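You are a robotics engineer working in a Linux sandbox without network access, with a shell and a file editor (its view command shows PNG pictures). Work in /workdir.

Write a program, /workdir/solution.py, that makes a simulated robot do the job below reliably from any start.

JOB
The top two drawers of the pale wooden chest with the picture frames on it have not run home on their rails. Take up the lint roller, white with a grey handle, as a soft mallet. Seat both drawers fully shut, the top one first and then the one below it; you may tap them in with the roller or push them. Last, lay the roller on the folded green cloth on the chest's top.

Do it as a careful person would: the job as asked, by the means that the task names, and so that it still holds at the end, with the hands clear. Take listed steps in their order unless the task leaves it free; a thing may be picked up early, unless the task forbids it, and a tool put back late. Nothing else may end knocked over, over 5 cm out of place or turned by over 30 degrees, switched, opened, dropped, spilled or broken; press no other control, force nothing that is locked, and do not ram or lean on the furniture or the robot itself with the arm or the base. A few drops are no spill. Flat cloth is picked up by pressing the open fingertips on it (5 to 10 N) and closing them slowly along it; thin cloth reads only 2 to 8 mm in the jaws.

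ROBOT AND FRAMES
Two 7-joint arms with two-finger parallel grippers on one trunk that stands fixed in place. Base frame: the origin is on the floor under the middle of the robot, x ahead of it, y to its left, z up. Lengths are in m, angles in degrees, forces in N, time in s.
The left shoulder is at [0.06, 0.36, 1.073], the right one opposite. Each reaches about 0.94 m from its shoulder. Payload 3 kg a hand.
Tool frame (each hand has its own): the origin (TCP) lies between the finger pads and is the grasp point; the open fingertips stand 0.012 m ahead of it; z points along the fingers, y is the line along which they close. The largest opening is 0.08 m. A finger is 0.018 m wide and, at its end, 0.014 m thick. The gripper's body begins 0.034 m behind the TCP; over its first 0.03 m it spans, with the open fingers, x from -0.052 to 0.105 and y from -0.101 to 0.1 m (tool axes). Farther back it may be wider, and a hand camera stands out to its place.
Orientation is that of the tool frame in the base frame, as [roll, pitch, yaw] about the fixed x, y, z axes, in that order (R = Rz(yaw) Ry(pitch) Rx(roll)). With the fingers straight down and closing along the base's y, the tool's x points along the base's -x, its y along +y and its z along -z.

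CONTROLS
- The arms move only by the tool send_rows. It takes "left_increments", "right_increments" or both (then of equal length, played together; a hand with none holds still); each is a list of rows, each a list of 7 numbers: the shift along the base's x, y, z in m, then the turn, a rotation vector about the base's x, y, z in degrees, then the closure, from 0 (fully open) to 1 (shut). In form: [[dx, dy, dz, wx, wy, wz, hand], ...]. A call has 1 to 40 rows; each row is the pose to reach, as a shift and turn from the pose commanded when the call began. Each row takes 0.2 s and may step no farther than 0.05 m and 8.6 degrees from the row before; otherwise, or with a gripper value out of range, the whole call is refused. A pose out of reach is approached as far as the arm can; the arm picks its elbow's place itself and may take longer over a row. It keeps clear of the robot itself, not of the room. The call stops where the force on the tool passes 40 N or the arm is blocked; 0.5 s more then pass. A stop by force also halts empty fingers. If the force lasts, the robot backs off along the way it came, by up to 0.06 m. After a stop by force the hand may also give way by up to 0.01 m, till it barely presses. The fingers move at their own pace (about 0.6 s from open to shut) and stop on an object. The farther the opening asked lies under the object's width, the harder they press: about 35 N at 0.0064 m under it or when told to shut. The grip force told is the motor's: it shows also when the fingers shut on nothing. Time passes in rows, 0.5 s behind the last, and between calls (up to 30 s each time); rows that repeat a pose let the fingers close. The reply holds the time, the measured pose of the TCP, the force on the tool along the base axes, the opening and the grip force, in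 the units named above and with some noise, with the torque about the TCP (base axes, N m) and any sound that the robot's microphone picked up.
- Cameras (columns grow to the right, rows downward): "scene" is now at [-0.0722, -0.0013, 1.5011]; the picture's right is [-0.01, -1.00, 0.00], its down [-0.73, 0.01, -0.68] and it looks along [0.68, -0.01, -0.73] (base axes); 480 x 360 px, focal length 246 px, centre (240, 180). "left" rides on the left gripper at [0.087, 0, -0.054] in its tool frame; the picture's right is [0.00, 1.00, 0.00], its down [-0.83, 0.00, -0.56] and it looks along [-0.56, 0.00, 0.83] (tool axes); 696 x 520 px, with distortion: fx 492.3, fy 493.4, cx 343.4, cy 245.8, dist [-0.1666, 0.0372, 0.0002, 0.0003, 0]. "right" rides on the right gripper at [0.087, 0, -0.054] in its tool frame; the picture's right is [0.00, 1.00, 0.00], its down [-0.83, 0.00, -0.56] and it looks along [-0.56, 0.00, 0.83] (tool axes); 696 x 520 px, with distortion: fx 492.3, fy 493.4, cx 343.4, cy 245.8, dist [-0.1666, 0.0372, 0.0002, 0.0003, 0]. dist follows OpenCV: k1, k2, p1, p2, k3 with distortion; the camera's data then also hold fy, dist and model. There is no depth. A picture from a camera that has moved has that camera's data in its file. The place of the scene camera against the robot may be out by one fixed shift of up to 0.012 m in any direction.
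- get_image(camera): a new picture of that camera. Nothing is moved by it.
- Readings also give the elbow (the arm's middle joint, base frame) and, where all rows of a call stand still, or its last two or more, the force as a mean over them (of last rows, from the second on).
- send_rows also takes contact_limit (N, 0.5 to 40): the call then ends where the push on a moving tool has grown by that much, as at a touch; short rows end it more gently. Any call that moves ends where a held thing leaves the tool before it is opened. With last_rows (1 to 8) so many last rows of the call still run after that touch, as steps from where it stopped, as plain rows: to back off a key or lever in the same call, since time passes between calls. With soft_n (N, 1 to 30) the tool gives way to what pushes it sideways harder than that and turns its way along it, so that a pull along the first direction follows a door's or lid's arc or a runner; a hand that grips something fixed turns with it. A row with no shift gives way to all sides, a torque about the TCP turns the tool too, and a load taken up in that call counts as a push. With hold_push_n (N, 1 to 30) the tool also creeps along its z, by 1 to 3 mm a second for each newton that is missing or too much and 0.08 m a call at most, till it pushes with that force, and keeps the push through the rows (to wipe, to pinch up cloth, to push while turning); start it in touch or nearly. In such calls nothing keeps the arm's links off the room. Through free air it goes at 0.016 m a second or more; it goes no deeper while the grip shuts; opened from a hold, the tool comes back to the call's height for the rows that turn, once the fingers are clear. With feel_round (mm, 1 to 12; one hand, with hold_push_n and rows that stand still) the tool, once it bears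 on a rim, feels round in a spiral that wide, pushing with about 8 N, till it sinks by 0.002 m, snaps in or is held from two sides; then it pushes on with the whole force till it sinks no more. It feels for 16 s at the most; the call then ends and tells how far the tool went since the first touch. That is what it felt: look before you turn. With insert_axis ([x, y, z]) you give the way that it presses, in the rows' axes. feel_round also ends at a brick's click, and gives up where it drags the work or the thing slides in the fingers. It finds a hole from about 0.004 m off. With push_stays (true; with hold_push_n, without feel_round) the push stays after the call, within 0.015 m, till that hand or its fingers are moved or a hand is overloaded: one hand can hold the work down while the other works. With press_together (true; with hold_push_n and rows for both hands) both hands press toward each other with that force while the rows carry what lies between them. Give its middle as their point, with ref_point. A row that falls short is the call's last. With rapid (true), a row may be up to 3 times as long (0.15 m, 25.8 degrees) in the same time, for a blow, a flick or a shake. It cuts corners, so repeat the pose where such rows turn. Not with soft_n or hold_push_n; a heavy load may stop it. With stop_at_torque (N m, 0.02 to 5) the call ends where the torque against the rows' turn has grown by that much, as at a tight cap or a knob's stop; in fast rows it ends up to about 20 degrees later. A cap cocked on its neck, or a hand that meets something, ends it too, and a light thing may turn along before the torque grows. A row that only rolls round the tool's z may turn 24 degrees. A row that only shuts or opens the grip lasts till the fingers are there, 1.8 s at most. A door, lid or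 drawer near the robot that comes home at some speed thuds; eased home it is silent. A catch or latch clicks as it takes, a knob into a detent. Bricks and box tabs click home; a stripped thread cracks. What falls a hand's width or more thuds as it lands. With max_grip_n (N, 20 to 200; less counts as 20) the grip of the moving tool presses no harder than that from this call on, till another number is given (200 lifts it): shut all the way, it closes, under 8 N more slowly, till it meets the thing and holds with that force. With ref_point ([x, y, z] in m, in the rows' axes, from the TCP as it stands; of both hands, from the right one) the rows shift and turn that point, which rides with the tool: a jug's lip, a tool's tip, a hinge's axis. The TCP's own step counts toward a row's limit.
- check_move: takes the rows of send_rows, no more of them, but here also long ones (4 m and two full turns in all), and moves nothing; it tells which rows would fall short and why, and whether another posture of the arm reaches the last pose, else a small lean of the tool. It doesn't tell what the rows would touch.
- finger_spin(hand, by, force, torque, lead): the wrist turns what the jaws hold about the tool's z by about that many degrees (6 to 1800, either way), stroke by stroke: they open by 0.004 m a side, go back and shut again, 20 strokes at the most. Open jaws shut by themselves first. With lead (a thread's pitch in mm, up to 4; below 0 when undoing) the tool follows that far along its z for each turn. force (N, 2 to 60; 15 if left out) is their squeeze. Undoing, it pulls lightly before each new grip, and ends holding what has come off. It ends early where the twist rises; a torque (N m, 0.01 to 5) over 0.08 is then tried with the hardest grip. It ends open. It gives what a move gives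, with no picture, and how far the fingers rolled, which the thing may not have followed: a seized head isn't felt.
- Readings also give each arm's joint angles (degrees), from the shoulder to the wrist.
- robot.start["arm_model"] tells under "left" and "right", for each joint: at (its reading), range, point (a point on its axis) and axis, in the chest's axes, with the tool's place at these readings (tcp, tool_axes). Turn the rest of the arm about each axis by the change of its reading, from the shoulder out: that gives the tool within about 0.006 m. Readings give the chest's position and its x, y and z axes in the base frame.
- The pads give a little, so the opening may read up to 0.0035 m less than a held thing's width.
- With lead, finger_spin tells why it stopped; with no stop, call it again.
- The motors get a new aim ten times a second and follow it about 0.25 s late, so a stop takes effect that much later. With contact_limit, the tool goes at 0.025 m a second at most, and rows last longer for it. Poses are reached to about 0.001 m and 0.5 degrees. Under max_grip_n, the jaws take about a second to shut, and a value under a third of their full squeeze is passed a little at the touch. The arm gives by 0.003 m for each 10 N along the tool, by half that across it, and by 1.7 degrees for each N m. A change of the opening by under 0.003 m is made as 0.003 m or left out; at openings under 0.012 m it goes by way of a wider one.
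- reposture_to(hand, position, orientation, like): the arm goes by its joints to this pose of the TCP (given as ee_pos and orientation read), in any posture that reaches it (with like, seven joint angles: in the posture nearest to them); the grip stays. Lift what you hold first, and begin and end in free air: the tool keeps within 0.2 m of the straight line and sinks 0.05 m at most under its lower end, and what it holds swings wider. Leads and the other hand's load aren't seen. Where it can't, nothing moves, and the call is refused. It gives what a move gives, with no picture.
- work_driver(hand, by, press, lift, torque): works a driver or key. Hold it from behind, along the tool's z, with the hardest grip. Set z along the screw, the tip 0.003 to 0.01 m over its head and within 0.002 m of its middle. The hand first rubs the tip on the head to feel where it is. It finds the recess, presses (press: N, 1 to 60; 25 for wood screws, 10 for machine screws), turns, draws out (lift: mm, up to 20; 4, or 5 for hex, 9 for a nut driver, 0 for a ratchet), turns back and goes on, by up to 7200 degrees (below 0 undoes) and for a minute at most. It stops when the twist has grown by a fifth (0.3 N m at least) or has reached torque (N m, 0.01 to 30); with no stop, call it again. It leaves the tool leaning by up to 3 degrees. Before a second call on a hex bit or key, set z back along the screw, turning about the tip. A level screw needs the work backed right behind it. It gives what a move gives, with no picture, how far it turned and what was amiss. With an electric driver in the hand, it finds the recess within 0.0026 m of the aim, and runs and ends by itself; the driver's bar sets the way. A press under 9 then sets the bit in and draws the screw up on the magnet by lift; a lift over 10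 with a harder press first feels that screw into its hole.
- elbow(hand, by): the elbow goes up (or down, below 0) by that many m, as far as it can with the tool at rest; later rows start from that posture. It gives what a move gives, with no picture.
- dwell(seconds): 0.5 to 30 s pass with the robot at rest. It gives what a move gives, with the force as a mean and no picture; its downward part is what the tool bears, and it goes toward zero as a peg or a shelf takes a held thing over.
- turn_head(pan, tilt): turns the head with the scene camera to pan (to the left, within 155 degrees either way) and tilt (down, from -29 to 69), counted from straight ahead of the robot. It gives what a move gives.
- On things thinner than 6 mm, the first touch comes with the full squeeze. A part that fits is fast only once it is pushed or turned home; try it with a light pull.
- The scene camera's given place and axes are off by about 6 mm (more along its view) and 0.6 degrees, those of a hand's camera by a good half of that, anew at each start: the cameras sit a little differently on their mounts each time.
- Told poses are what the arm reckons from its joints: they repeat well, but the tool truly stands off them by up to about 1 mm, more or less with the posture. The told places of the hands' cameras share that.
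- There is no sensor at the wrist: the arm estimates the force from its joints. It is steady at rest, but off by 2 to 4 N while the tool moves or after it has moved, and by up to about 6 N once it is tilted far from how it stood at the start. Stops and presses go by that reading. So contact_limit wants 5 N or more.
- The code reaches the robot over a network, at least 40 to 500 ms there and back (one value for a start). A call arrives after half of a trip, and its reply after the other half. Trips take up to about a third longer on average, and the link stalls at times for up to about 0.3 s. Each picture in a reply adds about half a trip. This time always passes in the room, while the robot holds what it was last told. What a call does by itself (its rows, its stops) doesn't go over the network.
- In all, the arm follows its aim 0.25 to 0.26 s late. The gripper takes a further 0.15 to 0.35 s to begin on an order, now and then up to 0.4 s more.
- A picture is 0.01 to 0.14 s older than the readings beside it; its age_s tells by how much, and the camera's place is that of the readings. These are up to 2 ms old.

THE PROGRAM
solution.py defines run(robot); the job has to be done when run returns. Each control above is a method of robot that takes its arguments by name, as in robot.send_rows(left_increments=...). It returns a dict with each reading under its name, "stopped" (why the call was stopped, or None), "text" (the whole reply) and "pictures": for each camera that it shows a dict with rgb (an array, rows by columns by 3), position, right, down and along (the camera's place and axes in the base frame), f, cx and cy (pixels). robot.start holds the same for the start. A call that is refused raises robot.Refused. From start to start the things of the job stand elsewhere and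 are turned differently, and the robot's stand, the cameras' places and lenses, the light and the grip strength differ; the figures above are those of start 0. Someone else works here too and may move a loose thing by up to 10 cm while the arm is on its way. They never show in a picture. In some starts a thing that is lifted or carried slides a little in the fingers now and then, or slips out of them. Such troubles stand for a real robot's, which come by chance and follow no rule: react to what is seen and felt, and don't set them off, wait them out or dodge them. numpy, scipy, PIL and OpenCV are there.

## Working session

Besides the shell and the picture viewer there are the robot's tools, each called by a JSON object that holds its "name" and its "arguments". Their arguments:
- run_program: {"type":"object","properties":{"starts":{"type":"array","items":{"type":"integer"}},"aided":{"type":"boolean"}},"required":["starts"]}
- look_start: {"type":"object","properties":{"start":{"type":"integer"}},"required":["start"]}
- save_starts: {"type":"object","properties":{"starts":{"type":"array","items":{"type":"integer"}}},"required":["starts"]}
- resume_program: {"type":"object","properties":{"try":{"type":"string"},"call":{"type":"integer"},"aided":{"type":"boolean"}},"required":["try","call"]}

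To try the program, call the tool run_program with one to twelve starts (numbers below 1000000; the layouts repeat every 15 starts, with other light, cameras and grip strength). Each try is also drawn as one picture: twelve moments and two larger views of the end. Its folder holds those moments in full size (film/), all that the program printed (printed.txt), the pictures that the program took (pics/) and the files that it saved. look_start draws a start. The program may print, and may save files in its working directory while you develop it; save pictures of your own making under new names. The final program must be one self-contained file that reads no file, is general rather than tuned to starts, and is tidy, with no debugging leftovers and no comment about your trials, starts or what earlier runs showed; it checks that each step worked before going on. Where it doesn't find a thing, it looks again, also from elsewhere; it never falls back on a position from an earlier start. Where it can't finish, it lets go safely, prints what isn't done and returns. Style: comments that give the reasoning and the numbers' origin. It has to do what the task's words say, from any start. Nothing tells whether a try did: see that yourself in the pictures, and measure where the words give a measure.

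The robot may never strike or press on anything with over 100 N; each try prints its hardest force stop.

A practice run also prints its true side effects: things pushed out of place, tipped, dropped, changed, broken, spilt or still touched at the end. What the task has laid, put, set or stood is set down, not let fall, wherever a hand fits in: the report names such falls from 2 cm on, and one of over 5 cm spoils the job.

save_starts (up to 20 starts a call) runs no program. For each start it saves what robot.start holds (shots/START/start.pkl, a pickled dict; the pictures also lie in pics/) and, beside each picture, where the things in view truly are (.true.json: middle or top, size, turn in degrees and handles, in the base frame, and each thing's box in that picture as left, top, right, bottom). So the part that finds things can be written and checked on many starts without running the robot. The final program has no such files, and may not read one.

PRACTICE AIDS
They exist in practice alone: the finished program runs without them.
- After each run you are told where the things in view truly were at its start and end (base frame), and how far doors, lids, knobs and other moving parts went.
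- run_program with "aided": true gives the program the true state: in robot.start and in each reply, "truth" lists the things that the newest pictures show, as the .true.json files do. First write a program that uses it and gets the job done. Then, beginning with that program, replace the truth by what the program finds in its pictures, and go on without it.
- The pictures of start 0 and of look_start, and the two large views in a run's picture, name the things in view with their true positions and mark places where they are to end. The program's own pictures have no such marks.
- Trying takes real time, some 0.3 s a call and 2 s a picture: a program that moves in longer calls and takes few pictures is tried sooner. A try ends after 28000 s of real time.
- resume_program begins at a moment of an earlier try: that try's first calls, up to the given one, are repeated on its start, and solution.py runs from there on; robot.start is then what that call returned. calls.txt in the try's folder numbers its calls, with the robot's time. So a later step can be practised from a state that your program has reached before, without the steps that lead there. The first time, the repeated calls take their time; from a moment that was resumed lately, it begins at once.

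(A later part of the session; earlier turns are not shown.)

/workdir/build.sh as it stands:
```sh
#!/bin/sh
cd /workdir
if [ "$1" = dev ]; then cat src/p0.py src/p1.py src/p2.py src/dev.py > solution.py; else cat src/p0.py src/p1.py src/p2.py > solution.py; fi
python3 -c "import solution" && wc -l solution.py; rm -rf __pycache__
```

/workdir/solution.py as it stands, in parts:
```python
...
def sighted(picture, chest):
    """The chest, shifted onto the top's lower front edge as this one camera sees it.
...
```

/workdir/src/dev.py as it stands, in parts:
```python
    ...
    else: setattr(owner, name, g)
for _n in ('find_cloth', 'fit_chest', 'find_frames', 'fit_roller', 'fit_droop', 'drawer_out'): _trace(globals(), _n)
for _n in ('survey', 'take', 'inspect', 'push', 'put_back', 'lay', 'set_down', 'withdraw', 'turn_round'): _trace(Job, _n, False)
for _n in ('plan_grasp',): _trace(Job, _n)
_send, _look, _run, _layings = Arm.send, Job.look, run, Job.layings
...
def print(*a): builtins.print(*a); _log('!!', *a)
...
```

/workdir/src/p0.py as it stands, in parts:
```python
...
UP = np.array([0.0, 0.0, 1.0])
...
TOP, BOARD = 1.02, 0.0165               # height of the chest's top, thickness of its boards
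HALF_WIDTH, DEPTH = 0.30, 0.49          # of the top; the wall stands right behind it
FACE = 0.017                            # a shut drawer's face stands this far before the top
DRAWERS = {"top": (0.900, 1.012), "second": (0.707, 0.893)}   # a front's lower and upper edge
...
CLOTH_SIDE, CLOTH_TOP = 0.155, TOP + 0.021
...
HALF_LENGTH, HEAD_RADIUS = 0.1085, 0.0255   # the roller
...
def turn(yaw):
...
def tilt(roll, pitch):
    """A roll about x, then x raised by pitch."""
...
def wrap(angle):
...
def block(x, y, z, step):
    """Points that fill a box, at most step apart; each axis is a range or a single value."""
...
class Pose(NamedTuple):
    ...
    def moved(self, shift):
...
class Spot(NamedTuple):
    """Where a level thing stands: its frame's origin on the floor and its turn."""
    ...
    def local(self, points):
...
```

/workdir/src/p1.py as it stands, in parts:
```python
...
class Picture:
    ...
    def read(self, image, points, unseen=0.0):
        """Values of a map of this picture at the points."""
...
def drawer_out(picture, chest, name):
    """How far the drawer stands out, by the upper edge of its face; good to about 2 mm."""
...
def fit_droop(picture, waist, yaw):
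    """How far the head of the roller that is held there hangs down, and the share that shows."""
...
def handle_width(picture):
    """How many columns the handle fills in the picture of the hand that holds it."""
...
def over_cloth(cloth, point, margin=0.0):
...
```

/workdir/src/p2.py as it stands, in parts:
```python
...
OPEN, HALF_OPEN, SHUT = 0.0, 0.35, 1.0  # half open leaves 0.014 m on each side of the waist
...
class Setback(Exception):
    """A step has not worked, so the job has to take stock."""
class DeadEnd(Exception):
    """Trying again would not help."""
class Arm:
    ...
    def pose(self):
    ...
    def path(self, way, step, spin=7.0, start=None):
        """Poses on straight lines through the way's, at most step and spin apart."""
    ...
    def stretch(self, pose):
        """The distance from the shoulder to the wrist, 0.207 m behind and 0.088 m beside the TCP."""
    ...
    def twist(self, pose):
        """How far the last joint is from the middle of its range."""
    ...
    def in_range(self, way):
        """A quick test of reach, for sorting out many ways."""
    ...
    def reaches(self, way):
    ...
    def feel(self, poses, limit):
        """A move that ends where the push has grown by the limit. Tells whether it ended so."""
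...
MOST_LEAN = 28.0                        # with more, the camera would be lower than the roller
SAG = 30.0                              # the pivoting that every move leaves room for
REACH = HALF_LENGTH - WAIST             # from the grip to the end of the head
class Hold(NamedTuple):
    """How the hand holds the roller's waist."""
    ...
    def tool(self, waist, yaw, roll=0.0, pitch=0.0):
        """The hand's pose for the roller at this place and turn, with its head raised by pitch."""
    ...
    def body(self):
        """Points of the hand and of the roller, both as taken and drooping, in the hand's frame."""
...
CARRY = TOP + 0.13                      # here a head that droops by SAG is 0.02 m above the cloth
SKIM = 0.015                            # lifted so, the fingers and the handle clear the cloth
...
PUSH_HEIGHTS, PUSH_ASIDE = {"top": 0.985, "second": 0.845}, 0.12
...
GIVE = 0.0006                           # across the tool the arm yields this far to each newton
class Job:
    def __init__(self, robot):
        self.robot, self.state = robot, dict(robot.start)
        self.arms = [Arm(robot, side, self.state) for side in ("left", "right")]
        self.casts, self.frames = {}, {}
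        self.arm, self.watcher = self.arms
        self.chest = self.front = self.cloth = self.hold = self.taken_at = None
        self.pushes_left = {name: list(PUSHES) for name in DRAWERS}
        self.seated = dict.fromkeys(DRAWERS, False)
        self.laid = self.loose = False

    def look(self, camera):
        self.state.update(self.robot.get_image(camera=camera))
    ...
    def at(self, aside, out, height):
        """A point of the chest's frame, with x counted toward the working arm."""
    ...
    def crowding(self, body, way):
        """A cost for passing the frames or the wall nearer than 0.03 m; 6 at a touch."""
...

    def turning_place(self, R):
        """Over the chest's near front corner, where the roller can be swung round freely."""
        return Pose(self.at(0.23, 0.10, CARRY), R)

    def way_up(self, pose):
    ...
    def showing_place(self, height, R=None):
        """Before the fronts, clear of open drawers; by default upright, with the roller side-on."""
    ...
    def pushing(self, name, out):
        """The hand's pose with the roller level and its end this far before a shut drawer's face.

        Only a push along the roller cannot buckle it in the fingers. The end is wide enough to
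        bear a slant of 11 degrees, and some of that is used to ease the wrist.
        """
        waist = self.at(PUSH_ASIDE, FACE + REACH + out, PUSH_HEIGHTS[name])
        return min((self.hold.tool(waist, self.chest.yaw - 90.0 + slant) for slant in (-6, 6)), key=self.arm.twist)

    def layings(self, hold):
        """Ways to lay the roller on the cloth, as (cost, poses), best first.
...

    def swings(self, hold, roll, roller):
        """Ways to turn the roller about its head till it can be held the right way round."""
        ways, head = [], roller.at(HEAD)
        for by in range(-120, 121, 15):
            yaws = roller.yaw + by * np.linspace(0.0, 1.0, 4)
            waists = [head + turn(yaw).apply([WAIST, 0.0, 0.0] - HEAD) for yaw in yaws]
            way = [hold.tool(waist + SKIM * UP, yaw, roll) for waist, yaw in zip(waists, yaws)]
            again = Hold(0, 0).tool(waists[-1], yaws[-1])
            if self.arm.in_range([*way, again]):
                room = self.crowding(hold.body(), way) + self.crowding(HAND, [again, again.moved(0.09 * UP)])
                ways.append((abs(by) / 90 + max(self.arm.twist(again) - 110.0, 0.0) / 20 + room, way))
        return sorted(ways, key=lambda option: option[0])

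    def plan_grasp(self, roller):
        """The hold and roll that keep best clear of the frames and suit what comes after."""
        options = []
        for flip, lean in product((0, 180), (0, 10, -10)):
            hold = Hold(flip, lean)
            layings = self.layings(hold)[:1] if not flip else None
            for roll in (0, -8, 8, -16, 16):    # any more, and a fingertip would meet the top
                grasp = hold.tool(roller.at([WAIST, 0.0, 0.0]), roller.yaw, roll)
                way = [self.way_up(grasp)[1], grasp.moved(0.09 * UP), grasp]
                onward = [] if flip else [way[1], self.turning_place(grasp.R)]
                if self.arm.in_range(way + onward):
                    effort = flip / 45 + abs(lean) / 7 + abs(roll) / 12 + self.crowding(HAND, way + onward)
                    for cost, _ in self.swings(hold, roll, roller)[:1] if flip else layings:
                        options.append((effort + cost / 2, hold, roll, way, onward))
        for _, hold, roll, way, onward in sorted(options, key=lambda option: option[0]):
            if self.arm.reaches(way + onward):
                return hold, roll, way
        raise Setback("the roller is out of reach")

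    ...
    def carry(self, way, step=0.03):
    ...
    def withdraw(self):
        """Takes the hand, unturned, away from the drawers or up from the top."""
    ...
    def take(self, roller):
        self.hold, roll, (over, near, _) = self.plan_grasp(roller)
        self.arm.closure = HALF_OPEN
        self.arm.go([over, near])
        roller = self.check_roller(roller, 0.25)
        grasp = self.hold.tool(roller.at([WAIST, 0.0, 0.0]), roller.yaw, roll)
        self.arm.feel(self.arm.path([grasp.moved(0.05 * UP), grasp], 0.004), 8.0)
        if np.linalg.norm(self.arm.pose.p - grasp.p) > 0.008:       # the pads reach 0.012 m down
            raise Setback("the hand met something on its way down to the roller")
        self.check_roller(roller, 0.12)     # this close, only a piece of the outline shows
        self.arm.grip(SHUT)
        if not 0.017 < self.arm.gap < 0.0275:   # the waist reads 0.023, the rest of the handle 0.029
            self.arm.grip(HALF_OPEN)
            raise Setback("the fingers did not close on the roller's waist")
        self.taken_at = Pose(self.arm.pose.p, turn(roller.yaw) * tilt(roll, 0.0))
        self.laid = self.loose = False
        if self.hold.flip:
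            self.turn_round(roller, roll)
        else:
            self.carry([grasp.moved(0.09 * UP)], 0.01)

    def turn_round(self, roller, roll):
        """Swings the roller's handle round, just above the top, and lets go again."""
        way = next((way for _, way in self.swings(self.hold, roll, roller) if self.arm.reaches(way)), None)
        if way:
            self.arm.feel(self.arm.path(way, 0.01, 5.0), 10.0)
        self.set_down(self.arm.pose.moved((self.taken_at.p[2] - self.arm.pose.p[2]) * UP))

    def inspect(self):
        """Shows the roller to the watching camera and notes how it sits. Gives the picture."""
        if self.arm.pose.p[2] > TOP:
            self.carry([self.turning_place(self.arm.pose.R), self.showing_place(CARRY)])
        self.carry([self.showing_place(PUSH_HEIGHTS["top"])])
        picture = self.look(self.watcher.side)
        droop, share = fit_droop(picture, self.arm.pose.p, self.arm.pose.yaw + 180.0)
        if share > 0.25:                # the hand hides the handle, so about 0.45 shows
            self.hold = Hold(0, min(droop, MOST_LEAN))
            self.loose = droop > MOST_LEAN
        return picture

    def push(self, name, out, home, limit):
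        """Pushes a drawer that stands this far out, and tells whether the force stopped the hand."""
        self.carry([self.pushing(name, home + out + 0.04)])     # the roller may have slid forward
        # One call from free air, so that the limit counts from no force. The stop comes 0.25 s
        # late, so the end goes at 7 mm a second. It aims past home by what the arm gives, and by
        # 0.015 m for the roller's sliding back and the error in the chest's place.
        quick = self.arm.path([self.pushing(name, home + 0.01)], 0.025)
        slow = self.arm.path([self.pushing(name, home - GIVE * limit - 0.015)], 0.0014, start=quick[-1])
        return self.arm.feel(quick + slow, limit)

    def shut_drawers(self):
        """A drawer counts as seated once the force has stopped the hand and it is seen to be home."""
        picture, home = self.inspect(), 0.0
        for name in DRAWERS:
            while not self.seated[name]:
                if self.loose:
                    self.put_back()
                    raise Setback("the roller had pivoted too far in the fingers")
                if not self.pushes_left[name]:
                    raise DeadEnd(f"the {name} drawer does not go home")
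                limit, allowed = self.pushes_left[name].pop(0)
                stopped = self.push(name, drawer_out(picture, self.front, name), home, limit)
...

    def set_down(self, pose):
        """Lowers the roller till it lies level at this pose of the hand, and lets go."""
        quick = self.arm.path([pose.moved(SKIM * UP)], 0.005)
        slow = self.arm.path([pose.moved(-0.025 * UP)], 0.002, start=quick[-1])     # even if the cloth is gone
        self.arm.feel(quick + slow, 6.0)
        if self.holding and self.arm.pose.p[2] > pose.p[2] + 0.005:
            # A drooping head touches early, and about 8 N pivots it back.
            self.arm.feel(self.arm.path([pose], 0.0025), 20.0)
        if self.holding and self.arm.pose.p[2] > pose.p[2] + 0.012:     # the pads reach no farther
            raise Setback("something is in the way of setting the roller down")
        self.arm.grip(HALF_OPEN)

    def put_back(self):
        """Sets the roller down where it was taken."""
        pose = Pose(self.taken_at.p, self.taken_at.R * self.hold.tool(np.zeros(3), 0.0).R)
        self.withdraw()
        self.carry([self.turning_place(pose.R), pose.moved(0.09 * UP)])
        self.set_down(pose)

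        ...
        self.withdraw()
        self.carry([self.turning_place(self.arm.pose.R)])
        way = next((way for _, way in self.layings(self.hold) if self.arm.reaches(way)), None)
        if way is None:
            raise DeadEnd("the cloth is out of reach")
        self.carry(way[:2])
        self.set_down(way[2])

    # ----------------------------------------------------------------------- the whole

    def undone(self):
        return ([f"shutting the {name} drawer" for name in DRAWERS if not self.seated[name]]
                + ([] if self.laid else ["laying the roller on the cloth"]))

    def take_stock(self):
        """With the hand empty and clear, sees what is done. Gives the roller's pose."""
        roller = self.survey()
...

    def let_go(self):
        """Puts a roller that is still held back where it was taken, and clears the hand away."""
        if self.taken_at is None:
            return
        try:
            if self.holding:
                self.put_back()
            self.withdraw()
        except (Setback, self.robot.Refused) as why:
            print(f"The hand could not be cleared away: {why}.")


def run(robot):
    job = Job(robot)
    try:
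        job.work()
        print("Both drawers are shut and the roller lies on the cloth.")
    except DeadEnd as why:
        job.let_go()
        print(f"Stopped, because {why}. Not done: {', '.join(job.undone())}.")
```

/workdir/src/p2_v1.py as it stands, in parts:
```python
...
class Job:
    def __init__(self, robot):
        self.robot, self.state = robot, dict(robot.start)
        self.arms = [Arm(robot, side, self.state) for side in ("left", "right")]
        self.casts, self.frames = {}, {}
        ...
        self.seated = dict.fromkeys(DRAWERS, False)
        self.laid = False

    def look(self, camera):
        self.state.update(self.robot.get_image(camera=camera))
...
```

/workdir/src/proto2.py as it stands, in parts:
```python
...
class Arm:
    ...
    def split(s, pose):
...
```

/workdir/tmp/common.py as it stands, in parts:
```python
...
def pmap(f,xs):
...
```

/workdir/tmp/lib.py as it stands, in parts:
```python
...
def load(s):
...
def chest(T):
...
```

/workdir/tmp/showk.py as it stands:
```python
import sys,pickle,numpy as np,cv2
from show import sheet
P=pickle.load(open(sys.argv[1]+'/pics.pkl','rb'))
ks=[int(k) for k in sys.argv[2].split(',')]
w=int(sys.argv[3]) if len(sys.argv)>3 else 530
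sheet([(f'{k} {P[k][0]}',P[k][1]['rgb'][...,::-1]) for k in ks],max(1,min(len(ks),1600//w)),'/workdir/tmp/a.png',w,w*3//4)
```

```bash
cd /workdir; python3 - <<'EOF'
s=open('src/p2.py').read()
def rep(a,b):
    global s
    assert s.count(a)==1,(s.count(a),a)
    s=s.replace(a,b)
def between(a,b,new):
    global s
    i=s.index(a); j=s.index(b,i); s=s[:i]+new+s[j:]

rep('''        self.chest = self.front = self.cloth = self.hold = self.taken_at = None
''','''        self.chest = self.front = self.cloth = self.hold = self.handle_seen = None
''')
rep('''        self.laid = self.loose = False

    def look''','''        self.laid = False

    def look''')
rep('''    def turning_place(self, R):
        """Over the chest's near front corner, where the roller can be swung round freely."""
        return Pose(self.at(0.23, 0.10, CARRY), R)
''','''    def turning_place(self, R, height=CARRY):
        """Over the chest's near front corner, where the roller can be swung round freely."""
        return Pose(self.at(0.23, 0.10, height), R)
''')
rep('''        bear a slant of 11 degrees, and some of that is used to ease the wrist.
        """
        waist = self.at(PUSH_ASIDE, FACE + REACH + out, PUSH_HEIGHTS[name])
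        return min((self.hold.tool(waist, self.chest.yaw - 90.0 + slant) for slant in (-6, 6)), key=self.arm.twist)
''','''        bear a slant of 11 degrees. Some of that is used to ease the wrist, and a little to raise
        the head, which can only sink.
        """
        waist = self.at(PUSH_ASIDE, FACE + REACH + out, PUSH_HEIGHTS[name])
        poses = [self.hold.tool(waist, self.chest.yaw - 90.0 + slant, pitch=2.0) for slant in (-6, 6)]
        return min(poses, key=self.arm.twist)
''')
rep('''    def swings(self, hold, roll, roller):
''','''    def parkings(self, droop):
        """Ways to set a drooping roller down on the bare top, as (cost, poses), best first.

        The upright hand comes down on an arc about the head's lower rim, so that the roller
        pivots back to level without sliding.
        """
        ways, hold = [], Hold(0, 0)
        for aside, out, yaw in product((0.2, 0.14, 0.08, 0.0), (-0.06, -0.1, -0.15), range(0, 360, 20)):
            roller = Pose(self.at(aside, out, TOP + HEAD_RADIUS), turn(yaw))
            axis = roller.at(block((-HALF_LENGTH, HALF_LENGTH), 0.0, 0.0, 0.03))
            x, y, _ = self.chest.local(axis[len(axis) // 2:]).T
            rim = roller.at([HALF_LENGTH, 0.0, -HEAD_RADIUS])
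            way = [hold.tool(rim + (roller.R * tilt(0.0, -angle)).apply([-REACH, 0.0, HEAD_RADIUS]), yaw)
                   for angle in np.linspace(max(droop, SAG), 0.0, 4)]
            way = [self.turning_place(way[0].R, way[0].p[2] + 0.05), way[0].moved(0.05 * UP), *way]
            on_wood = min(HALF_WIDTH - np.abs(x).max(), -y.max()) - 0.04        # the head, from the edges
            off_cloth = np.abs(self.cloth.local(axis)[:, :2]).max(axis=1).min() - CLOTH_SIDE / 2 - 0.04
            if min(on_wood, off_cloth) > 0.0 and self.arm.in_range(way):
                strain = 20.0 * max(self.arm.stretch(way[1]) - 0.64, 0.0) + self.arm.twist(way[-1]) / 90
                ways.append((strain - 20.0 * min(on_wood, 0.04) + self.crowding(hold.body(), way), way))
        return sorted(ways, key=lambda option: option[0])

    def swings(self, hold, roll, roller):
''')
rep('''        self.taken_at = Pose(self.arm.pose.p, turn(roller.yaw) * tilt(roll, 0.0))
        self.laid = self.loose = False
''','''        self.laid = False
''')
between('''    def turn_round(self''','''    def set_down(self''','''    def turn_round(self, roller, roll):
        """Swings the roller's handle round, just above the top, and lets go again."""
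        way = self.first_in_reach(self.swings(self.hold, roll, roller))
        if way:
            self.arm.feel(self.arm.path(way, 0.01, 5.0), 10.0)
        self.set_down(self.arm.pose.moved((roller.p[2] - self.arm.pose.p[2]) * UP))

    def inspect(self):
        """Shows the roller to the watching camera and notes how it sits. Gives the picture."""
        if self.arm.pose.p[2] > TOP:
            self.carry([self.turning_place(self.arm.pose.R), self.showing_place(CARRY)])
        self.carry([self.showing_place(PUSH_HEIGHTS["top"])])
        self.handle_seen = handle_width(self.look(self.arm.side))
        picture = self.look(self.watcher.side)
        droop, share = fit_droop(picture, self.arm.pose.p, self.arm.pose.yaw + 180.0)
        if share > 0.25:                # the hand hides the handle, so about 0.45 shows
            if droop > MOST_LEAN:
                self.park(droop)
                raise Setback("the roller had pivoted too far in the fingers")
            self.hold = Hold(0, droop)
        return picture

    def line_up(self, name, out):
        """Takes the roller before a drawer that stands this far out, and sees that it is still level."""
        self.carry([self.pushing(name, out + 0.03)])
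        for _ in range(2):
            # The handle looms 2.4% wider for each degree that the head sinks; 5 degrees do no harm.
            if handle_width(self.look(self.arm.side)) < 1.12 * self.handle_seen:
                return
            self.inspect()
            self.carry([self.pushing(name, out + 0.03)])

    def push(self, name, home, limit):
        """Pushes the drawer home, and tells whether the force stopped the hand."""
        # One call from free air, so that the limit counts from no force. The stop comes 0.25 s
        # late, so the end goes at 7 mm a second. It aims past home by what the arm gives, and by
        # 0.015 m for the roller's sliding back and the error in the chest's place.
        quick = self.arm.path([self.pushing(name, home + 0.01)], 0.025)
        slow = self.arm.path([self.pushing(name, home - GIVE * limit - 0.015)], 0.0014, start=quick[-1])
        return self.arm.feel(quick + slow, limit)

    def shut_drawers(self):
        """A drawer counts as seated once the force has stopped the hand and it is seen to be home."""
        picture, home = self.inspect(), 0.0
        for name in DRAWERS:
            while not self.seated[name]:
                if not self.pushes_left[name]:
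                    raise DeadEnd(f"the {name} drawer does not go home")
                self.line_up(name, home + drawer_out(picture, self.front, name))
                limit, allowed = self.pushes_left[name].pop(0)
                stopped = self.push(name, home, limit)
                end = self.chest.local(self.arm.pose.p)[1] - FACE - REACH
                self.carry([self.pushing(name, 0.06)])
                picture = self.inspect()
                out = drawer_out(picture, self.front, name)
                self.seated[name] = stopped and out < allowed
                # A push that fell short tells where the hand will be once the drawer is home.
                home = 0.0 if self.seated[name] else np.clip(end - out, -0.025, 0.01)

''')
between('''    def put_back(self''','''    # ----------------------------------------------------------------------- the whole''','''    def park(self, droop):
        """Sets the roller down on the bare top, from where it can be taken anew."""
        self.withdraw()
        way = self.first_in_reach(self.parkings(droop))
        if way is None:
            raise DeadEnd("there is no room to set the roller down")
        self.carry(way[:2])
        self.arm.feel(self.arm.path([*way[2:-1], way[-1].moved(0.005 * UP)], 0.006), 20.0)
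        self.set_down(way[-1])

    def lay(self):
        self.withdraw()
        self.carry([self.turning_place(self.arm.pose.R)])
        way = self.first_in_reach(self.layings(self.hold))
        if way is None:
            raise DeadEnd("the cloth is out of reach")
        self.carry(way[:2])
        self.set_down(way[2])

''')
rep('''    def plan_grasp(self, roller):
''','''    def first_in_reach(self, ways):
        return next((way for _, way in ways if self.arm.reaches(way)), None)

    def plan_grasp(self, roller):
''')
between('''    def let_go(self''','''def run(robot)''','''    def let_go(self):
        """Parks a roller that is still held, and clears the hand away."""
        if self.hold is None:
            return
        try:
            if self.holding:
                self.park(self.hold.lean)
            self.withdraw()
        except (Setback, DeadEnd, self.robot.Refused) as why:
            print(f"The hand could not be cleared away: {why}.")


''')
open('src/p2.py','w').write(s)
d=open('src/dev.py').read()
d=d.replace("'put_back', ","'park', 'line_up', ").replace("'fit_droop', ","'fit_droop', 'handle_width', ")
d=d.replace("for _n in ('plan_grasp',)","for _n in ('plan_grasp', 'first_in_reach')")
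open('src/dev.py','w').write(d)
EOF
./build.sh dev; sed -n '/def set_down/,/def park/p' src/p2.py
```

```text
1088 solution.py
    def set_down(self, pose):
        """Lowers the roller till it lies level at this pose of the hand, and lets go."""
        quick = self.arm.path([pose.moved(SKIM * UP)], 0.005)
        slow = self.arm.path([pose.moved(-0.025 * UP)], 0.002, start=quick[-1])     # even if the cloth is gone
        self.arm.feel(quick + slow, 6.0)
        if self.holding and self.arm.pose.p[2] > pose.p[2] + 0.005:
            # A drooping head touches early, and about 8 N pivots it back.
            self.arm.feel(self.arm.path([pose], 0.0025), 20.0)
        if self.holding and self.arm.pose.p[2] > pose.p[2] + 0.012:     # the pads reach no farther
            raise Setback("something is in the way of setting the roller down")
        self.arm.grip(HALF_OPEN)

    def park(self, droop):
```

```bash
cd /workdir; python3 - <<'EOF'
s=open('src/p2.py').read()
def rep(a,b):
    global s
    assert s.count(a)==1,(s.count(a),a)
    s=s.replace(a,b)
rep("self.chest.local(axis[len(axis) // 2:]).T","self.chest.local(axis).T")
rep("-y.max()) - 0.04        # the head, from the edges","-y.max()) - 0.04")
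rep("way[-1].moved(0.005 * UP)], 0.006)","way[-1].moved(SKIM * UP)], 0.01)")
rep("[pose.moved(SKIM * UP)], 0.005)","[pose.moved(SKIM * UP)], 0.01)")
open('src/p2.py','w').write(s)
EOF
./build.sh dev; cd tmp; cat > t14.py <<'EOF'
from common import *
exec(open('/workdir/src/p2.py').read())
import re,types
def job(d):
    s=int(d.split('start')[-1]); L=open(d+'/log.txt').read()
    st=pickle.load(open(f'/workdir/shots/{s%15}/start.pkl','rb'))
    J=Job(types.SimpleNamespace(start=st)); J.watcher,J.arm=J.arms
    sp=lambda m: Spot(*map(float,m))
    J.chest=sp(re.findall(r'fit_chest -> \[\S+ S\((\S+),(\S+),(\S+)\)',L)[-1]); J.cloth=sp(re.findall(r'find_cloth -> S\((\S+),(\S+),(\S+)\)',L)[0])
    J.frames={m[0]:sp(m[1:]) for m in re.findall(r'(\w+):S\(([^,]+),([^,]+),([^)]+)\)',re.findall(r'find_frames.*',L)[0])}
    o=[]
    for dr in (30,58):
        t=time.process_time(); W=J.parkings(dr); t=time.process_time()-t
        if W:
            c,w=W[0]; o.append(f'{len(W)} c{c:.1f} crowd{J.crowding(Hold(0,0).body(),w):.1f} {np.round(J.chest.local(w[-1].p)[:2],2)} y{wrap(w[-1].yaw+180-J.chest.yaw):.0f} st{J.arm.stretch(w[1]):.2f} {t:.1f}s')
        else: o.append('NONE')
    return f'{s%15} cloth{np.round(J.chest.local(J.cloth.pose().p)[:2],2)} '+' | '.join(o)
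D={int(d.split('start')[-1])%15:d for d in sorted(glob.glob('../runs/011*')+glob.glob('../runs/012*'))}
pmap(job,[D[k] for k in sorted(D)])
EOF
python3 t14.py
```

```text
1088 solution.py
0 cloth[-0.23 -0.31] 15 c2.7 crowd0.9 [-0.12 -0.06] y175 st0.66 0.2s | 7 c2.3 crowd0.9 [-0.12 -0.06] y175 st0.63 0.1s
1 cloth[-0.22 -0.2 ] NONE | NONE
2 cloth[-0.2 -0.4] 31 c0.1 crowd0.0 [-0.16 -0.11] y16 st0.65 0.2s | 21 c0.5 crowd0.0 [-0.21 -0.17] y75 st0.63 0.2s
3 cloth[-0.19 -0.32] 14 c6.7 crowd5.0 [-0.12 -0.06] y175 st0.66 0.2s | 6 c6.3 crowd5.0 [-0.12 -0.06] y175 st0.63 0.1s
4 cloth[-0.17 -0.39] 26 c0.5 crowd0.0 [-0.21 -0.17] y75 st0.64 0.2s | 12 c0.8 crowd0.0 [-0.2  -0.17] y95 st0.64 0.2s
5 cloth[-0.17 -0.33] 14 c6.5 crowd5.0 [-0.12 -0.06] y174 st0.65 0.2s | 7 c6.4 crowd5.0 [-0.12 -0.06] y174 st0.62 0.1s
6 cloth[-0.2  -0.37] 2 c1.9 crowd0.0 [-0.19 -0.17] y115 st0.69 0.1s | 1 c1.6 crowd0.0 [-0.19 -0.17] y115 st0.68 0.1s
7 cloth[-0.15 -0.32] NONE | NONE
8 cloth[-0.24 -0.28] 1 c2.6 crowd0.0 [-0.12 -0.06] y176 st0.70 0.1s | 1 c2.3 crowd0.3 [-0.12 -0.11] y156 st0.68 0.1s
9 cloth[-0.23 -0.29] 15 c5.3 crowd3.6 [-0.12 -0.06] y175 st0.66 0.2s | 8 c4.9 crowd3.6 [-0.12 -0.06] y175 st0.63 0.1s
10 cloth[-0.22 -0.23] 1 c5.8 crowd4.6 [-0.16 -0.06] y-5 st0.69 0.1s | NONE
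11 cloth[-0.18 -0.32] 21 c-0.1 crowd0.0 [-0.16 -0.11] y15 st0.64 0.2s | 11 c1.0 crowd0.0 [-0.16 -0.11] y15 st0.70 0.2s
12 cloth[-0.2  -0.38] 27 c0.0 crowd0.0 [-0.16 -0.11] y15 st0.65 0.2s | 17 c0.5 crowd0.0 [-0.21 -0.17] y75 st0.62 0.2s
13 cloth[-0.23 -0.37] 57 c1.6 crowd0.5 [-0.19 -0.17] y120 st0.46 0.3s | 56 c1.6 crowd0.5 [-0.19 -0.17] y120 st0.45 0.3s
14 cloth[-0.21 -0.39] 21 c0.8 crowd0.0 [-0.16 -0.11] y16 st0.69 0.2s | 8 c0.8 crowd0.0 [-0.19 -0.17] y116 st0.63 0.1s
```

```bash
cd /workdir; python3 - <<'EOF'
s=open('src/p2.py').read()
i=s.index('    def parkings'); j=s.index('    def swings')
s=s[:i]+'''    def bare_places(self):
        """Poses of the roller near the top's front, with its head on the wood and clear of the cloth."""
        for aside, out, yaw in product(np.arange(0.02, 0.25, 0.04), (-0.05, -0.09, -0.13), range(0, 360, 20)):
            roller = Pose(self.at(aside, out, TOP + HEAD_RADIUS), turn(yaw))
            x, y, _ = self.chest.local(roller.at([HALF_LENGTH, 0.0, 0.0]))
            axis = roller.at(block((-HALF_LENGTH, HALF_LENGTH), 0.0, 0.0, 0.03))
            if min(HALF_WIDTH - abs(x), -y) > 0.045 and not any(over_cloth(self.cloth, p, -0.04) for p in axis):
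                yield roller

    def parkings(self, droop):
        """Ways to set a drooping roller down on the bare top, as (cost, poses), best first.

        The hand's lean makes up for a part of the droop. For the rest it comes down on an arc about
        the head's lower rim, so that the roller pivots back without sliding.
        """
        ways = []
        for roller, hold in product(self.bare_places(), (Hold(0, 0), Hold(0, 10), Hold(0, 20))):
            rim = roller.at([HALF_LENGTH, 0.0, -HEAD_RADIUS])
            arc = [hold.tool(rim + (roller.R * tilt(0.0, -angle)).apply([-REACH, 0.0, HEAD_RADIUS]), roller.yaw)
                   for angle in np.linspace(max(droop, SAG) - hold.lean, 0.0, 4)]
            way = [self.turning_place(arc[0].R, max(CARRY, arc[0].p[2] + 0.04)), arc[0].moved(0.04 * UP), *arc]
            again = Hold(0, 0).tool(arc[-1].p + 0.09 * UP, roller.yaw)
            if self.arm.in_range([again, *way]):
                strain = 20.0 * max(self.arm.stretch(way[1]) - 0.64, 0.0) + self.arm.twist(again) / 90
                ways.append((strain - hold.lean / 20 + self.crowding(hold.body(), way), way))
        return sorted(ways, key=lambda option: option[0])

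'''+s[j:]
open('src/p2.py','w').write(s)
EOF
./build.sh dev; cd tmp; sed -i 's/ st{J.arm/ lean{np.degrees(np.arccos(-w[-1].R.apply(UP)[2])):.0f} st{J.arm/; s/Hold(0,0).body()/Hold(0,np.degrees(np.arccos(-w[-1].R.apply(UP)[2]))).body()/' t14.py; python3 t14.py
```

```text
1093 solution.py
0 cloth[-0.23 -0.31] 184 c-0.9 crowd0.0 [-0.24 -0.14] y15 lean20 st0.52 0.8s | 151 c-0.9 crowd0.0 [-0.24 -0.14] y15 lean20 st0.57 0.8s
1 cloth[-0.22 -0.2 ] 11 c-0.6 crowd0.0 [-0.24 -0.05] y-4 lean20 st0.53 0.2s | 6 c-0.6 crowd0.0 [-0.24 -0.05] y-4 lean20 st0.59 0.2s
2 cloth[-0.2 -0.4] 305 c-1.0 crowd0.0 [-0.24 -0.14] y16 lean20 st0.50 1.2s | 259 c-1.0 crowd0.0 [-0.24 -0.14] y16 lean20 st0.55 1.1s
3 cloth[-0.19 -0.32] 181 c-0.9 crowd0.0 [-0.24 -0.14] y15 lean20 st0.51 0.8s | 146 c-0.9 crowd0.0 [-0.2  -0.14] y35 lean20 st0.61 0.8s
4 cloth[-0.17 -0.39] 202 c-0.9 crowd0.0 [-0.24 -0.14] y35 lean20 st0.54 0.9s | 162 c-0.9 crowd0.0 [-0.24 -0.14] y35 lean20 st0.58 0.8s
5 cloth[-0.17 -0.33] 211 c-0.9 crowd0.0 [-0.24 -0.14] y14 lean20 st0.51 0.9s | 174 c-0.9 crowd0.0 [-0.24 -0.1 ] y14 lean20 st0.54 0.8s
6 cloth[-0.2  -0.37] 130 c-0.9 crowd0.0 [-0.24 -0.14] y15 lean20 st0.58 0.7s | 89 c-0.9 crowd0.0 [-0.24 -0.14] y15 lean20 st0.63 0.6s
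7 cloth[-0.15 -0.32] 102 c-0.9 crowd0.0 [-0.24 -0.1 ] y15 lean20 st0.56 0.6s | 71 c-0.9 crowd0.0 [-0.24 -0.1 ] y15 lean20 st0.61 0.5s
8 cloth[-0.24 -0.28] 103 c-0.9 crowd0.0 [-0.24 -0.1 ] y16 lean20 st0.56 0.6s | 68 c-0.9 crowd0.0 [-0.24 -0.1 ] y16 lean20 st0.60 0.5s
9 cloth[-0.23 -0.29] 155 c-0.9 crowd0.0 [-0.24 -0.14] y15 lean20 st0.52 0.7s | 123 c-0.9 crowd0.0 [-0.24 -0.14] y15 lean20 st0.56 0.7s
10 cloth[-0.22 -0.23] 50 c-1.0 crowd0.0 [-0.24 -0.1 ] y15 lean20 st0.54 0.4s | 33 c-1.0 crowd0.0 [-0.24 -0.1 ] y15 lean20 st0.59 0.3s
11 cloth[-0.18 -0.32] 258 c-1.0 crowd0.0 [-0.24 -0.14] y15 lean20 st0.49 1.0s | 217 c-1.0 crowd0.0 [-0.24 -0.14] y15 lean20 st0.54 1.0s
12 cloth[-0.2  -0.38] 305 c-1.0 crowd0.0 [-0.24 -0.14] y15 lean20 st0.50 1.2s | 254 c-1.0 crowd0.0 [-0.24 -0.14] y15 lean20 st0.54 1.1s
13 cloth[-0.23 -0.37] 371 c-1.0 crowd0.0 [-0.24 -0.1 ] y20 lean20 st0.33 1.3s | 367 c-1.0 crowd0.0 [-0.24 -0.1 ] y20 lean20 st0.38 1.4s
14 cloth[-0.21 -0.39] 223 c-0.9 crowd0.0 [-0.24 -0.14] y16 lean20 st0.53 0.9s | 179 c-0.9 crowd0.0 [-0.24 -0.14] y16 lean20 st0.58 0.9s
```

```bash
cd /workdir; python3 - <<'EOF'
s=open('src/p2.py').read()
a='''                ways.append((strain - hold.lean / 20 + self.crowding(hold.body(), way), way))
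'''
assert a in s
s=s.replace(a,'''                brink = 20.0 * max(0.1 - self.inset(roller.p), 0.0)
                ways.append((strain + brink - hold.lean / 20 + self.crowding(hold.body(), way), way))
''')
a='''            x, y, _ = self.chest.local(roller.at([HALF_LENGTH, 0.0, 0.0]))
            axis = roller.at(block((-HALF_LENGTH, HALF_LENGTH), 0.0, 0.0, 0.03))
            if min(HALF_WIDTH - abs(x), -y) > 0.045 and not any(over_cloth(self.cloth, p, -0.04) for p in axis):
'''
assert a in s
s=s.replace(a,'''            axis = roller.at(block((-HALF_LENGTH, HALF_LENGTH), 0.0, 0.0, 0.03))
            if self.inset(axis[-1]) > 0.045 and not any(over_cloth(self.cloth, point, -0.04) for point in axis):
''')
a='''    def bare_places(self):
'''
s=s.replace(a,'''    def inset(self, point):
        """How far the point lies inside the top's front and side edges."""
        x, y, _ = self.chest.local(point)
        return min(HALF_WIDTH - abs(x), -y)

'''+a)
open('src/p2.py','w').write(s)
EOF
./build.sh dev; cd tmp; python3 t14.py | cut -c1-100; cd ..; cat > tmp/harness.py <<'EOF'
import re,sys
L=open(f'/workdir/runs/{sys.argv[1]}/log.txt').read()
ch=re.findall(r'fit_chest -> \[\S+ S(\(.*?\))',L)[-1]; cl=re.findall(r'find_cloth -> S(\(.*?\))',L)[1]
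fr=', '.join(f'"{a}": Spot{b}' for a,b in re.findall(r'(\w+):S(\(.*?\))',re.findall(r'find_frames.*',L)[0]))
open('/workdir/solution.py','a').write(f'''
_init = Job.__init__
def _i(self, robot):
    robot.start.setdefault("arm_model", pickle.load(open("/workdir/shots/8/start.pkl","rb"))["arm_model"]) if "arm_model" not in robot.start else None
    _init(self, robot); self.watcher, self.arm = self.arms; self.arm.closure = SHUT
    self.chest, self.cloth, self.frames, self.hold = Spot{ch}, Spot{cl}, {{{fr}}}, Hold(0, 0)
    self.front = sighted(self.look("left"), self.chest)
Job.__init__ = _i
''')
EOF
python3 tmp/harness.py 012_start113; tail -8 solution.py
```

```text
1098 solution.py
0 cloth[-0.23 -0.31] 184 c-0.6 crowd0.0 [-0.2 -0.1] y15 lean20 st0.54 0.8s | 151 c-0.6 crowd0.0 [-0.
1 cloth[-0.22 -0.2 ] 11 c0.4 crowd0.0 [-0.24 -0.05] y-4 lean20 st0.53 0.2s | 6 c0.4 crowd0.0 [-0.24 
2 cloth[-0.2 -0.4] 305 c-0.9 crowd0.0 [-0.2  -0.14] y16 lean20 st0.53 1.1s | 259 c-0.9 crowd0.0 [-0.
3 cloth[-0.19 -0.32] 181 c-0.9 crowd0.0 [-0.2  -0.14] y35 lean20 st0.57 0.8s | 146 c-0.9 crowd0.0 [-
4 cloth[-0.17 -0.39] 202 c-0.5 crowd0.0 [-0.24 -0.14] y35 lean20 st0.54 0.9s | 162 c-0.5 crowd0.0 [-
5 cloth[-0.17 -0.33] 211 c-0.7 crowd0.1 [-0.2  -0.14] y34 lean20 st0.56 0.9s | 174 c-0.7 crowd0.1 [-
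6 cloth[-0.2  -0.37] 130 c-0.9 crowd0.0 [-0.2  -0.14] y15 lean20 st0.62 0.7s | 89 c-0.5 crowd0.0 [-0
7 cloth[-0.15 -0.32] 102 c-0.5 crowd0.0 [-0.24 -0.1 ] y15 lean20 st0.56 0.6s | 71 c-0.5 crowd0.0 [-0
8 cloth[-0.24 -0.28] 103 c-0.7 crowd0.0 [-0.2  -0.13] y-4 lean20 st0.59 0.6s | 68 c-0.7 crowd0.0 [-0
9 cloth[-0.23 -0.29] 155 c-0.6 crowd0.0 [-0.2 -0.1] y15 lean20 st0.54 0.7s | 123 c-0.6 crowd0.0 [-0.
10 cloth[-0.22 -0.23] 50 c-0.6 crowd0.0 [-0.24 -0.1 ] y15 lean20 st0.54 0.3s | 33 c-0.6 crowd0.0 [-0
11 cloth[-0.18 -0.32] 258 c-0.9 crowd0.0 [-0.2  -0.14] y15 lean20 st0.52 1.0s | 217 c-0.9 crowd0.0 [
12 cloth[-0.2  -0.38] 305 c-0.9 crowd0.0 [-0.2  -0.14] y15 lean20 st0.53 1.2s | 254 c-0.9 crowd0.0 [
13 cloth[-0.23 -0.37] 371 c-0.8 crowd0.0 [-0.2 -0.1] y20 lean20 st0.36 1.4s | 367 c-0.8 crowd0.0 [-0
14 cloth[-0.21 -0.39] 223 c-0.9 crowd0.0 [-0.2  -0.14] y16 lean20 st0.56 1.0s | 179 c-0.9 crowd0.0 [

_init = Job.__init__
def _i(self, robot):
    robot.start.setdefault("arm_model", pickle.load(open("/workdir/shots/8/start.pkl","rb"))["arm_model"]) if "arm_model" not in robot.start else None
    _init(self, robot); self.watcher, self.arm = self.arms; self.arm.closure = SHUT
    self.chest, self.cloth, self.frames, self.hold = Spot(0.775,0.098,44.5), Spot(0.798,-0.261,28.6), {"blue": Spot(0.886,-0.070,266.2), "pink": Spot(1.028,0.105,276.7), "beige": Spot(1.096,-0.142,268.7)}, Hold(0, 0)
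    self.front = sighted(self.look("left"), self.chest)
Job.__init__ = _i
```

{"name": "resume_program", "arguments": {"try": "012_start113", "call": 56}}

```text
start 113: the program ran to its end; ended at 185 s after 50 calls; force stops 0; side effects: none; picture: runs/016_start113/film.png
truly, at the start (base frame, m): lint roller middle [0.66, -0.112, 1.046], turned -143.0 degrees; top chest drawer middle [0.833, 0.018, 0.944], slid to 0.05 (shut 0.0, open 0.36); fourth chest drawer middle [0.829, 0.023, 0.784], slid to 0.05 (shut 0.0, open 0.36); folded cleaning cloth middle [0.8, -0.255, 1.03], turned 123.0 degrees; colouring pencil middle [0.759, 0.028, 0.931], turned -135.0 degrees; colouring pencil middle [0.803, 0.082, 0.931], turned -136.0 degrees; colouring pencil middle [0.746, 0.009, 0.931], turned -136.0 degrees; colouring pencil middle [0.78, 0.04, 0.931], turned -135.0 degrees
truly, at the end (base frame, m): lint roller middle [0.73, -0.124, 1.046], turned 39.0 degrees; top chest drawer middle [0.868, -0.017, 0.944], slid to -0.0 (shut 0.0, open 0.36); fourth chest drawer middle [0.829, 0.023, 0.784], slid to 0.05 (shut 0.0, open 0.36); folded cleaning cloth middle [0.802, -0.259, 1.03], turned 122.0 degrees; photo frame middle [0.919, -0.068, 1.109], turned -93.0 degrees; pinned note middle [0.641, -0.229, 0.815], its own corners [[0.542, -0.164, 0.698], [0.72, -0.325, 0.701], [0.725, -0.309, 0.939], [0.555, -0.139, 0.931]], 10% lying open; pinned note middle [0.767, -0.359, 0.867], its own corners [[0.713, -0.342, 0.86], [0.788, -0.396, 0.823], [0.81, -0.394, 0.891], [0.741, -0.325, 0.912]], 39% lying open
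truly, parts that move: top chest drawer slides from 0 (shut) to 360 (open) mm: 50 at the start, -0 to 50 on the way, -0 at the end; fourth chest drawer slides from 0 (shut) to 360 (open) mm: 50 at the start, 50 to 50 on the way, 50 at the end
Stopped, because the top drawer does not go home. Not done: shutting the top drawer, shutting the second drawer, laying the roller on the cloth.
```

```bash
cd /workdir; cut -c1-200 runs/016_start113/log.txt | head -50; cd tmp; python3 showk.py ../runs/016_start113 0,1,2 530
```

```text
     pic 0 left
> withdraw
     r t94.0 n8  p [0.4639, 0.1289, 1.1493] e [0, 0, -1] F [-0.2, 0.1, -0.2] gap 0.0233 q7 8.6 rot 0 elb [0.17, -0.25, 1.36] 
> inspect
     r t96.7 n10  p [0.4636, 0.1298, 1.1508] e [-1, 1, 1] F [-0.6, 1.3, 0.1] gap 0.0233 q7 8.1 rot 0 elb [0.17, -0.25, 1.36] 
     r t98.5 n6  p [0.4645, 0.1285, 0.9846] e [0, 0, 0] F [-1.7, 0.8, 0.9] gap 0.0233 q7 9.7 rot 0 elb [0.2, -0.23, 1.34] 
     pic 1 right
   handle_width -> 298 0.1s
     pic 2 left
   fit_droop -> [1.7076, 0.4310] 0.4s
   drawer_out top -> 0.0210 0.0s
> line_up top
     r t102.5 n13  p [0.5498, 0.1563, 0.9853] e [0, 0, 0] F [-0.4, 1.0, 0.5] gap 0.0233 q7 88.7 rot 0 elb [0.22, -0.18, 1.29] 
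     pic 3 right
   handle_width -> 299 0.1s
> push top
     r t109.3 n33 30.0 p [0.5847, 0.1213, 0.9852] e [-24, 25, 0] F [-2.4, 2.1, 1.5] gap 0.0229 q7 84.4 rot 1 elb [0.24, -0.19, 1.29] stopped in row 23 (right hand): the force on the tool change
     r t110.3 n2  p [0.5437, 0.1623, 0.9843] e [0, 0, -1] F [-1.1, 0.7, 0.0] gap 0.0229 q7 90.0 rot 0 elb [0.22, -0.18, 1.29] 
> inspect
     r t113.6 n13  p [0.464, 0.129, 0.9855] e [0, 0, 1] F [0.7, 0.8, 2.0] gap 0.0229 q7 10.5 rot 0 elb [0.19, -0.23, 1.34] 
     pic 4 right
   handle_width -> 309 0.0s
     pic 5 left
   fit_droop -> [3.1082, 0.4213] 0.4s
   drawer_out top -> 0.0210 0.0s
   drawer_out top -> 0.0210 0.0s
> line_up top
     r t117.7 n13  p [0.5624, 0.1431, 0.9851] e [-1, 1, 0] F [0.6, -1.0, 2.7] gap 0.0229 q7 88.3 rot 0 elb [0.23, -0.19, 1.29] 
     pic 6 right
   handle_width -> 307 0.0s
> push top
     r t121.7 n34 32.0 p [0.5846, 0.1209, 0.9848] e [-38, 39, 0] F [-3.3, 0.6, 0.0] gap 0.0229 q7 85.1 rot 1 elb [0.24, -0.19, 1.29] stopped in row 9 (right hand): the force on the tool changed
     r t122.7 n2  p [0.5435, 0.161, 0.9849] e [0, -2, 0] F [-0.6, -1.3, -1.3] gap 0.0229 q7 90.9 rot 0 elb [0.22, -0.18, 1.29] 
> inspect
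     r t126.0 n13  p [0.4642, 0.1294, 0.9852] e [0, 0, 0] F [0.9, 0.5, 2.0] gap 0.0229 q7 10.5 rot 0 elb [0.2, -0.23, 1.34] 
     pic 7 right
   handle_width -> 322 0.1s
     pic 8 left
   fit_droop -> [4.5952, 0.4158] 0.4s
   drawer_out top -> 0.0200 0.0s
   drawer_out top -> 0.0200 0.0s
> line_up top
     r t130.1 n13  p [0.5627, 0.143, 0.9848] e [-1, 1, 0] F [-2.8, 1.8, 0.0] gap 0.0229 q7 89.2 rot 1 elb [0.23, -0.18, 1.29] 
     pic 9 right
   handle_width -> 380 0.1s
> inspect
     r t133.4 n12  p [0.4652, 0.1282, 0.9851] e [1, -1, 0] F [-0.5, 0.9, 0.6] gap 0.0229 q7 10.5 rot 0 elb [0.2, -0.24, 1.34] 
     pic 10 right
   handle_width -> 404 0.0s
     pic 11 left
```

View /workdir/tmp/a.png

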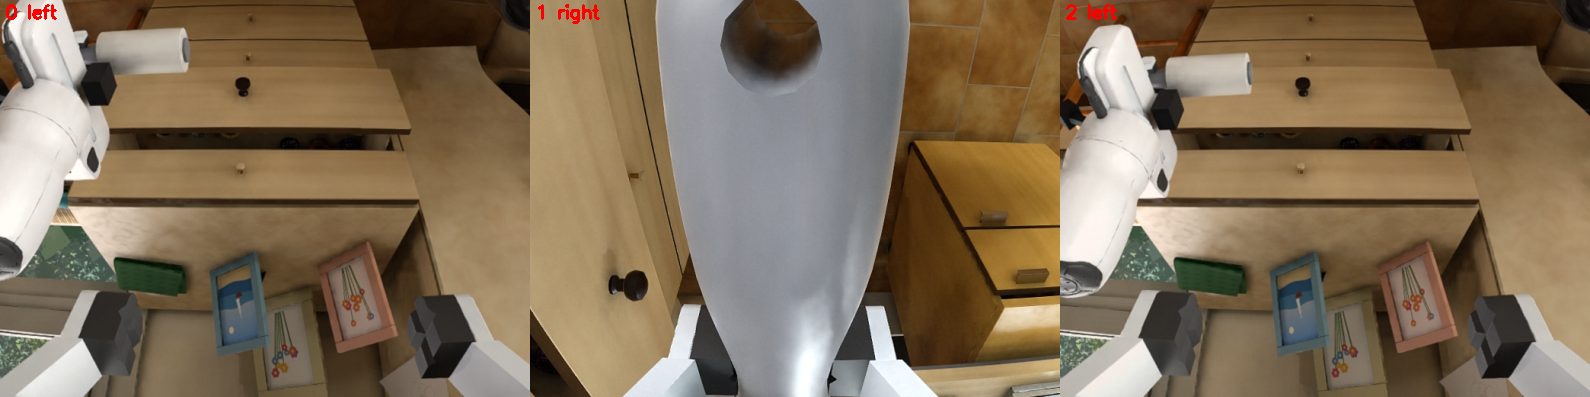

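```bash
cd /workdir; grep -n "handle_width\|fit_droop\|park\|set_down" runs/016_start113/log.txt | tail -14 | cut -c1-120; sed -n '/> park/,$p' runs/016_start113/log.txt | cut -c1-190; ./build.sh dev; python3 tmp/harness.py 012_start113; cat >> solution.py <<'EOF'
_work = Job.work
def _w(self):
    self.push("top", 0.0, 30.0); self.carry([self.pushing("top", 0.06)]); _work(self)
Job.work = _w
EOF
```

```text
39:   fit_droop -> [4.5952, 0.4158] 0.4s
45:   handle_width -> 380 0.1s
49:   handle_width -> 404 0.0s
51:   fit_droop -> [16.4521, 0.4150] 0.3s
54:   handle_width -> 553 0.0s
58:   handle_width -> 554 0.0s
60:   fit_droop -> [21.7564, 0.4296] 0.3s
68:   handle_width -> 562 0.0s
70:   fit_droop -> [21.5429, 0.4283] 0.4s
76:   handle_width -> 564 0.1s
83:   handle_width -> 661 0.1s
85:   fit_droop -> [18.8742, 0.4283] 0.4s
87:> park
93:> set_down
> park
> withdraw
     r t169.6 n7  p [0.464, 0.1286, 1.149] e [0, 0, -1] F [0.4, 0.6, -0.7] gap 0.0241 q7 9.0 rot 0 elb [0.17, -0.25, 1.36] 
   first_in_reach -> [P([0.541, 0.008, 1.15],-140), P([0.725, -0.132, 1.108],-140), P([0.725, -0.132, 1.068],-140), P([0.723, -0.133, 1.061],-140)] 0.0s
     r t173.4 n13  p [0.7249, -0.1305, 1.1082] e [0, 1, 0] F [0.2, 0.9, -0.9] gap 0.0237 q7 -26.9 rot 0 elb [0.22, -0.31, 1.35] 
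     r t176.6 n8 20.0 p [0.72, -0.1361, 1.0609] e [0, 0, 0] F [0.0, -1.5, -0.5] gap 0.0237 q7 -28.3 rot 0 elb [0.23, -0.31, 1.35] 
> set_down
     r t179.4 n21 6.0 p [0.7206, -0.1367, 1.0448] e [0, -1, 24] F [1.9, 2.4, 2.8] gap 0.0237 q7 -28.8 rot 0 elb [0.23, -0.31, 1.35] stopped in row 11 (right hand): the force on the tool chan
     r t181.6 n6  p [0.7207, -0.1367, 1.0448] e [0, 0, 0] F [1.6, 2.0, 1.7] gap 0.0514 q7 -28.8 rot 0 elb [0.23, -0.31, 1.35] 
> withdraw
     r t184.8 n13  p [0.6258, -0.1685, 1.2396] e [0, 0, 0] F [1.7, 2.3, 1.1] gap 0.0514 q7 -26.9 rot 0 elb [0.11, -0.34, 1.4] 
!! Stopped, because the top drawer does not go home. Not done: shutting the top drawer, shutting the second drawer, laying the roller on the cloth.
1098 solution.py
```

{"name": "resume_program", "arguments": {"try": "012_start113", "call": 53}}

```text
start 113: the program ran to its end; ended at 151 s after 36 calls; force stops 0; side effects: none; picture: runs/017_start113/film.png
truly, at the start (base frame, m): lint roller middle [0.66, -0.112, 1.046], turned -143.0 degrees; top chest drawer middle [0.833, 0.018, 0.944], slid to 0.05 (shut 0.0, open 0.36); fourth chest drawer middle [0.829, 0.023, 0.784], slid to 0.05 (shut 0.0, open 0.36); folded cleaning cloth middle [0.8, -0.255, 1.03], turned 123.0 degrees; colouring pencil middle [0.759, 0.028, 0.931], turned -135.0 degrees; colouring pencil middle [0.803, 0.082, 0.931], turned -136.0 degrees; colouring pencil middle [0.746, 0.009, 0.931], turned -136.0 degrees; colouring pencil middle [0.78, 0.04, 0.931], turned -135.0 degrees
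truly, at the end (base frame, m): lint roller middle [0.777, -0.26, 1.066], turned -15.0 degrees; top chest drawer middle [0.868, -0.017, 0.944], slid to -0.0 (shut 0.0, open 0.36); fourth chest drawer middle [0.864, -0.013, 0.784], slid to -0.0 (shut 0.0, open 0.36); folded cleaning cloth middle [0.802, -0.259, 1.03], turned 122.0 degrees; photo frame middle [0.919, -0.068, 1.109], turned -93.0 degrees
truly, parts that move: top chest drawer slides from 0 (shut) to 360 (open) mm: 50 at the start, -0 to 50 on the way, -0 at the end; fourth chest drawer slides from 0 (shut) to 360 (open) mm: 50 at the start, -0 to 50 on the way, -0 at the end; third chest drawer slides from 0 (shut) to 360 (open) mm: 0 at the start, 0 to 0 on the way, 0 at the end; window handle turns from 0 (shut) to 90 (open) degrees: 0 at the start, 0 to 0 on the way, 0 at the end
Both drawers are shut and the roller lies on the cloth.
```

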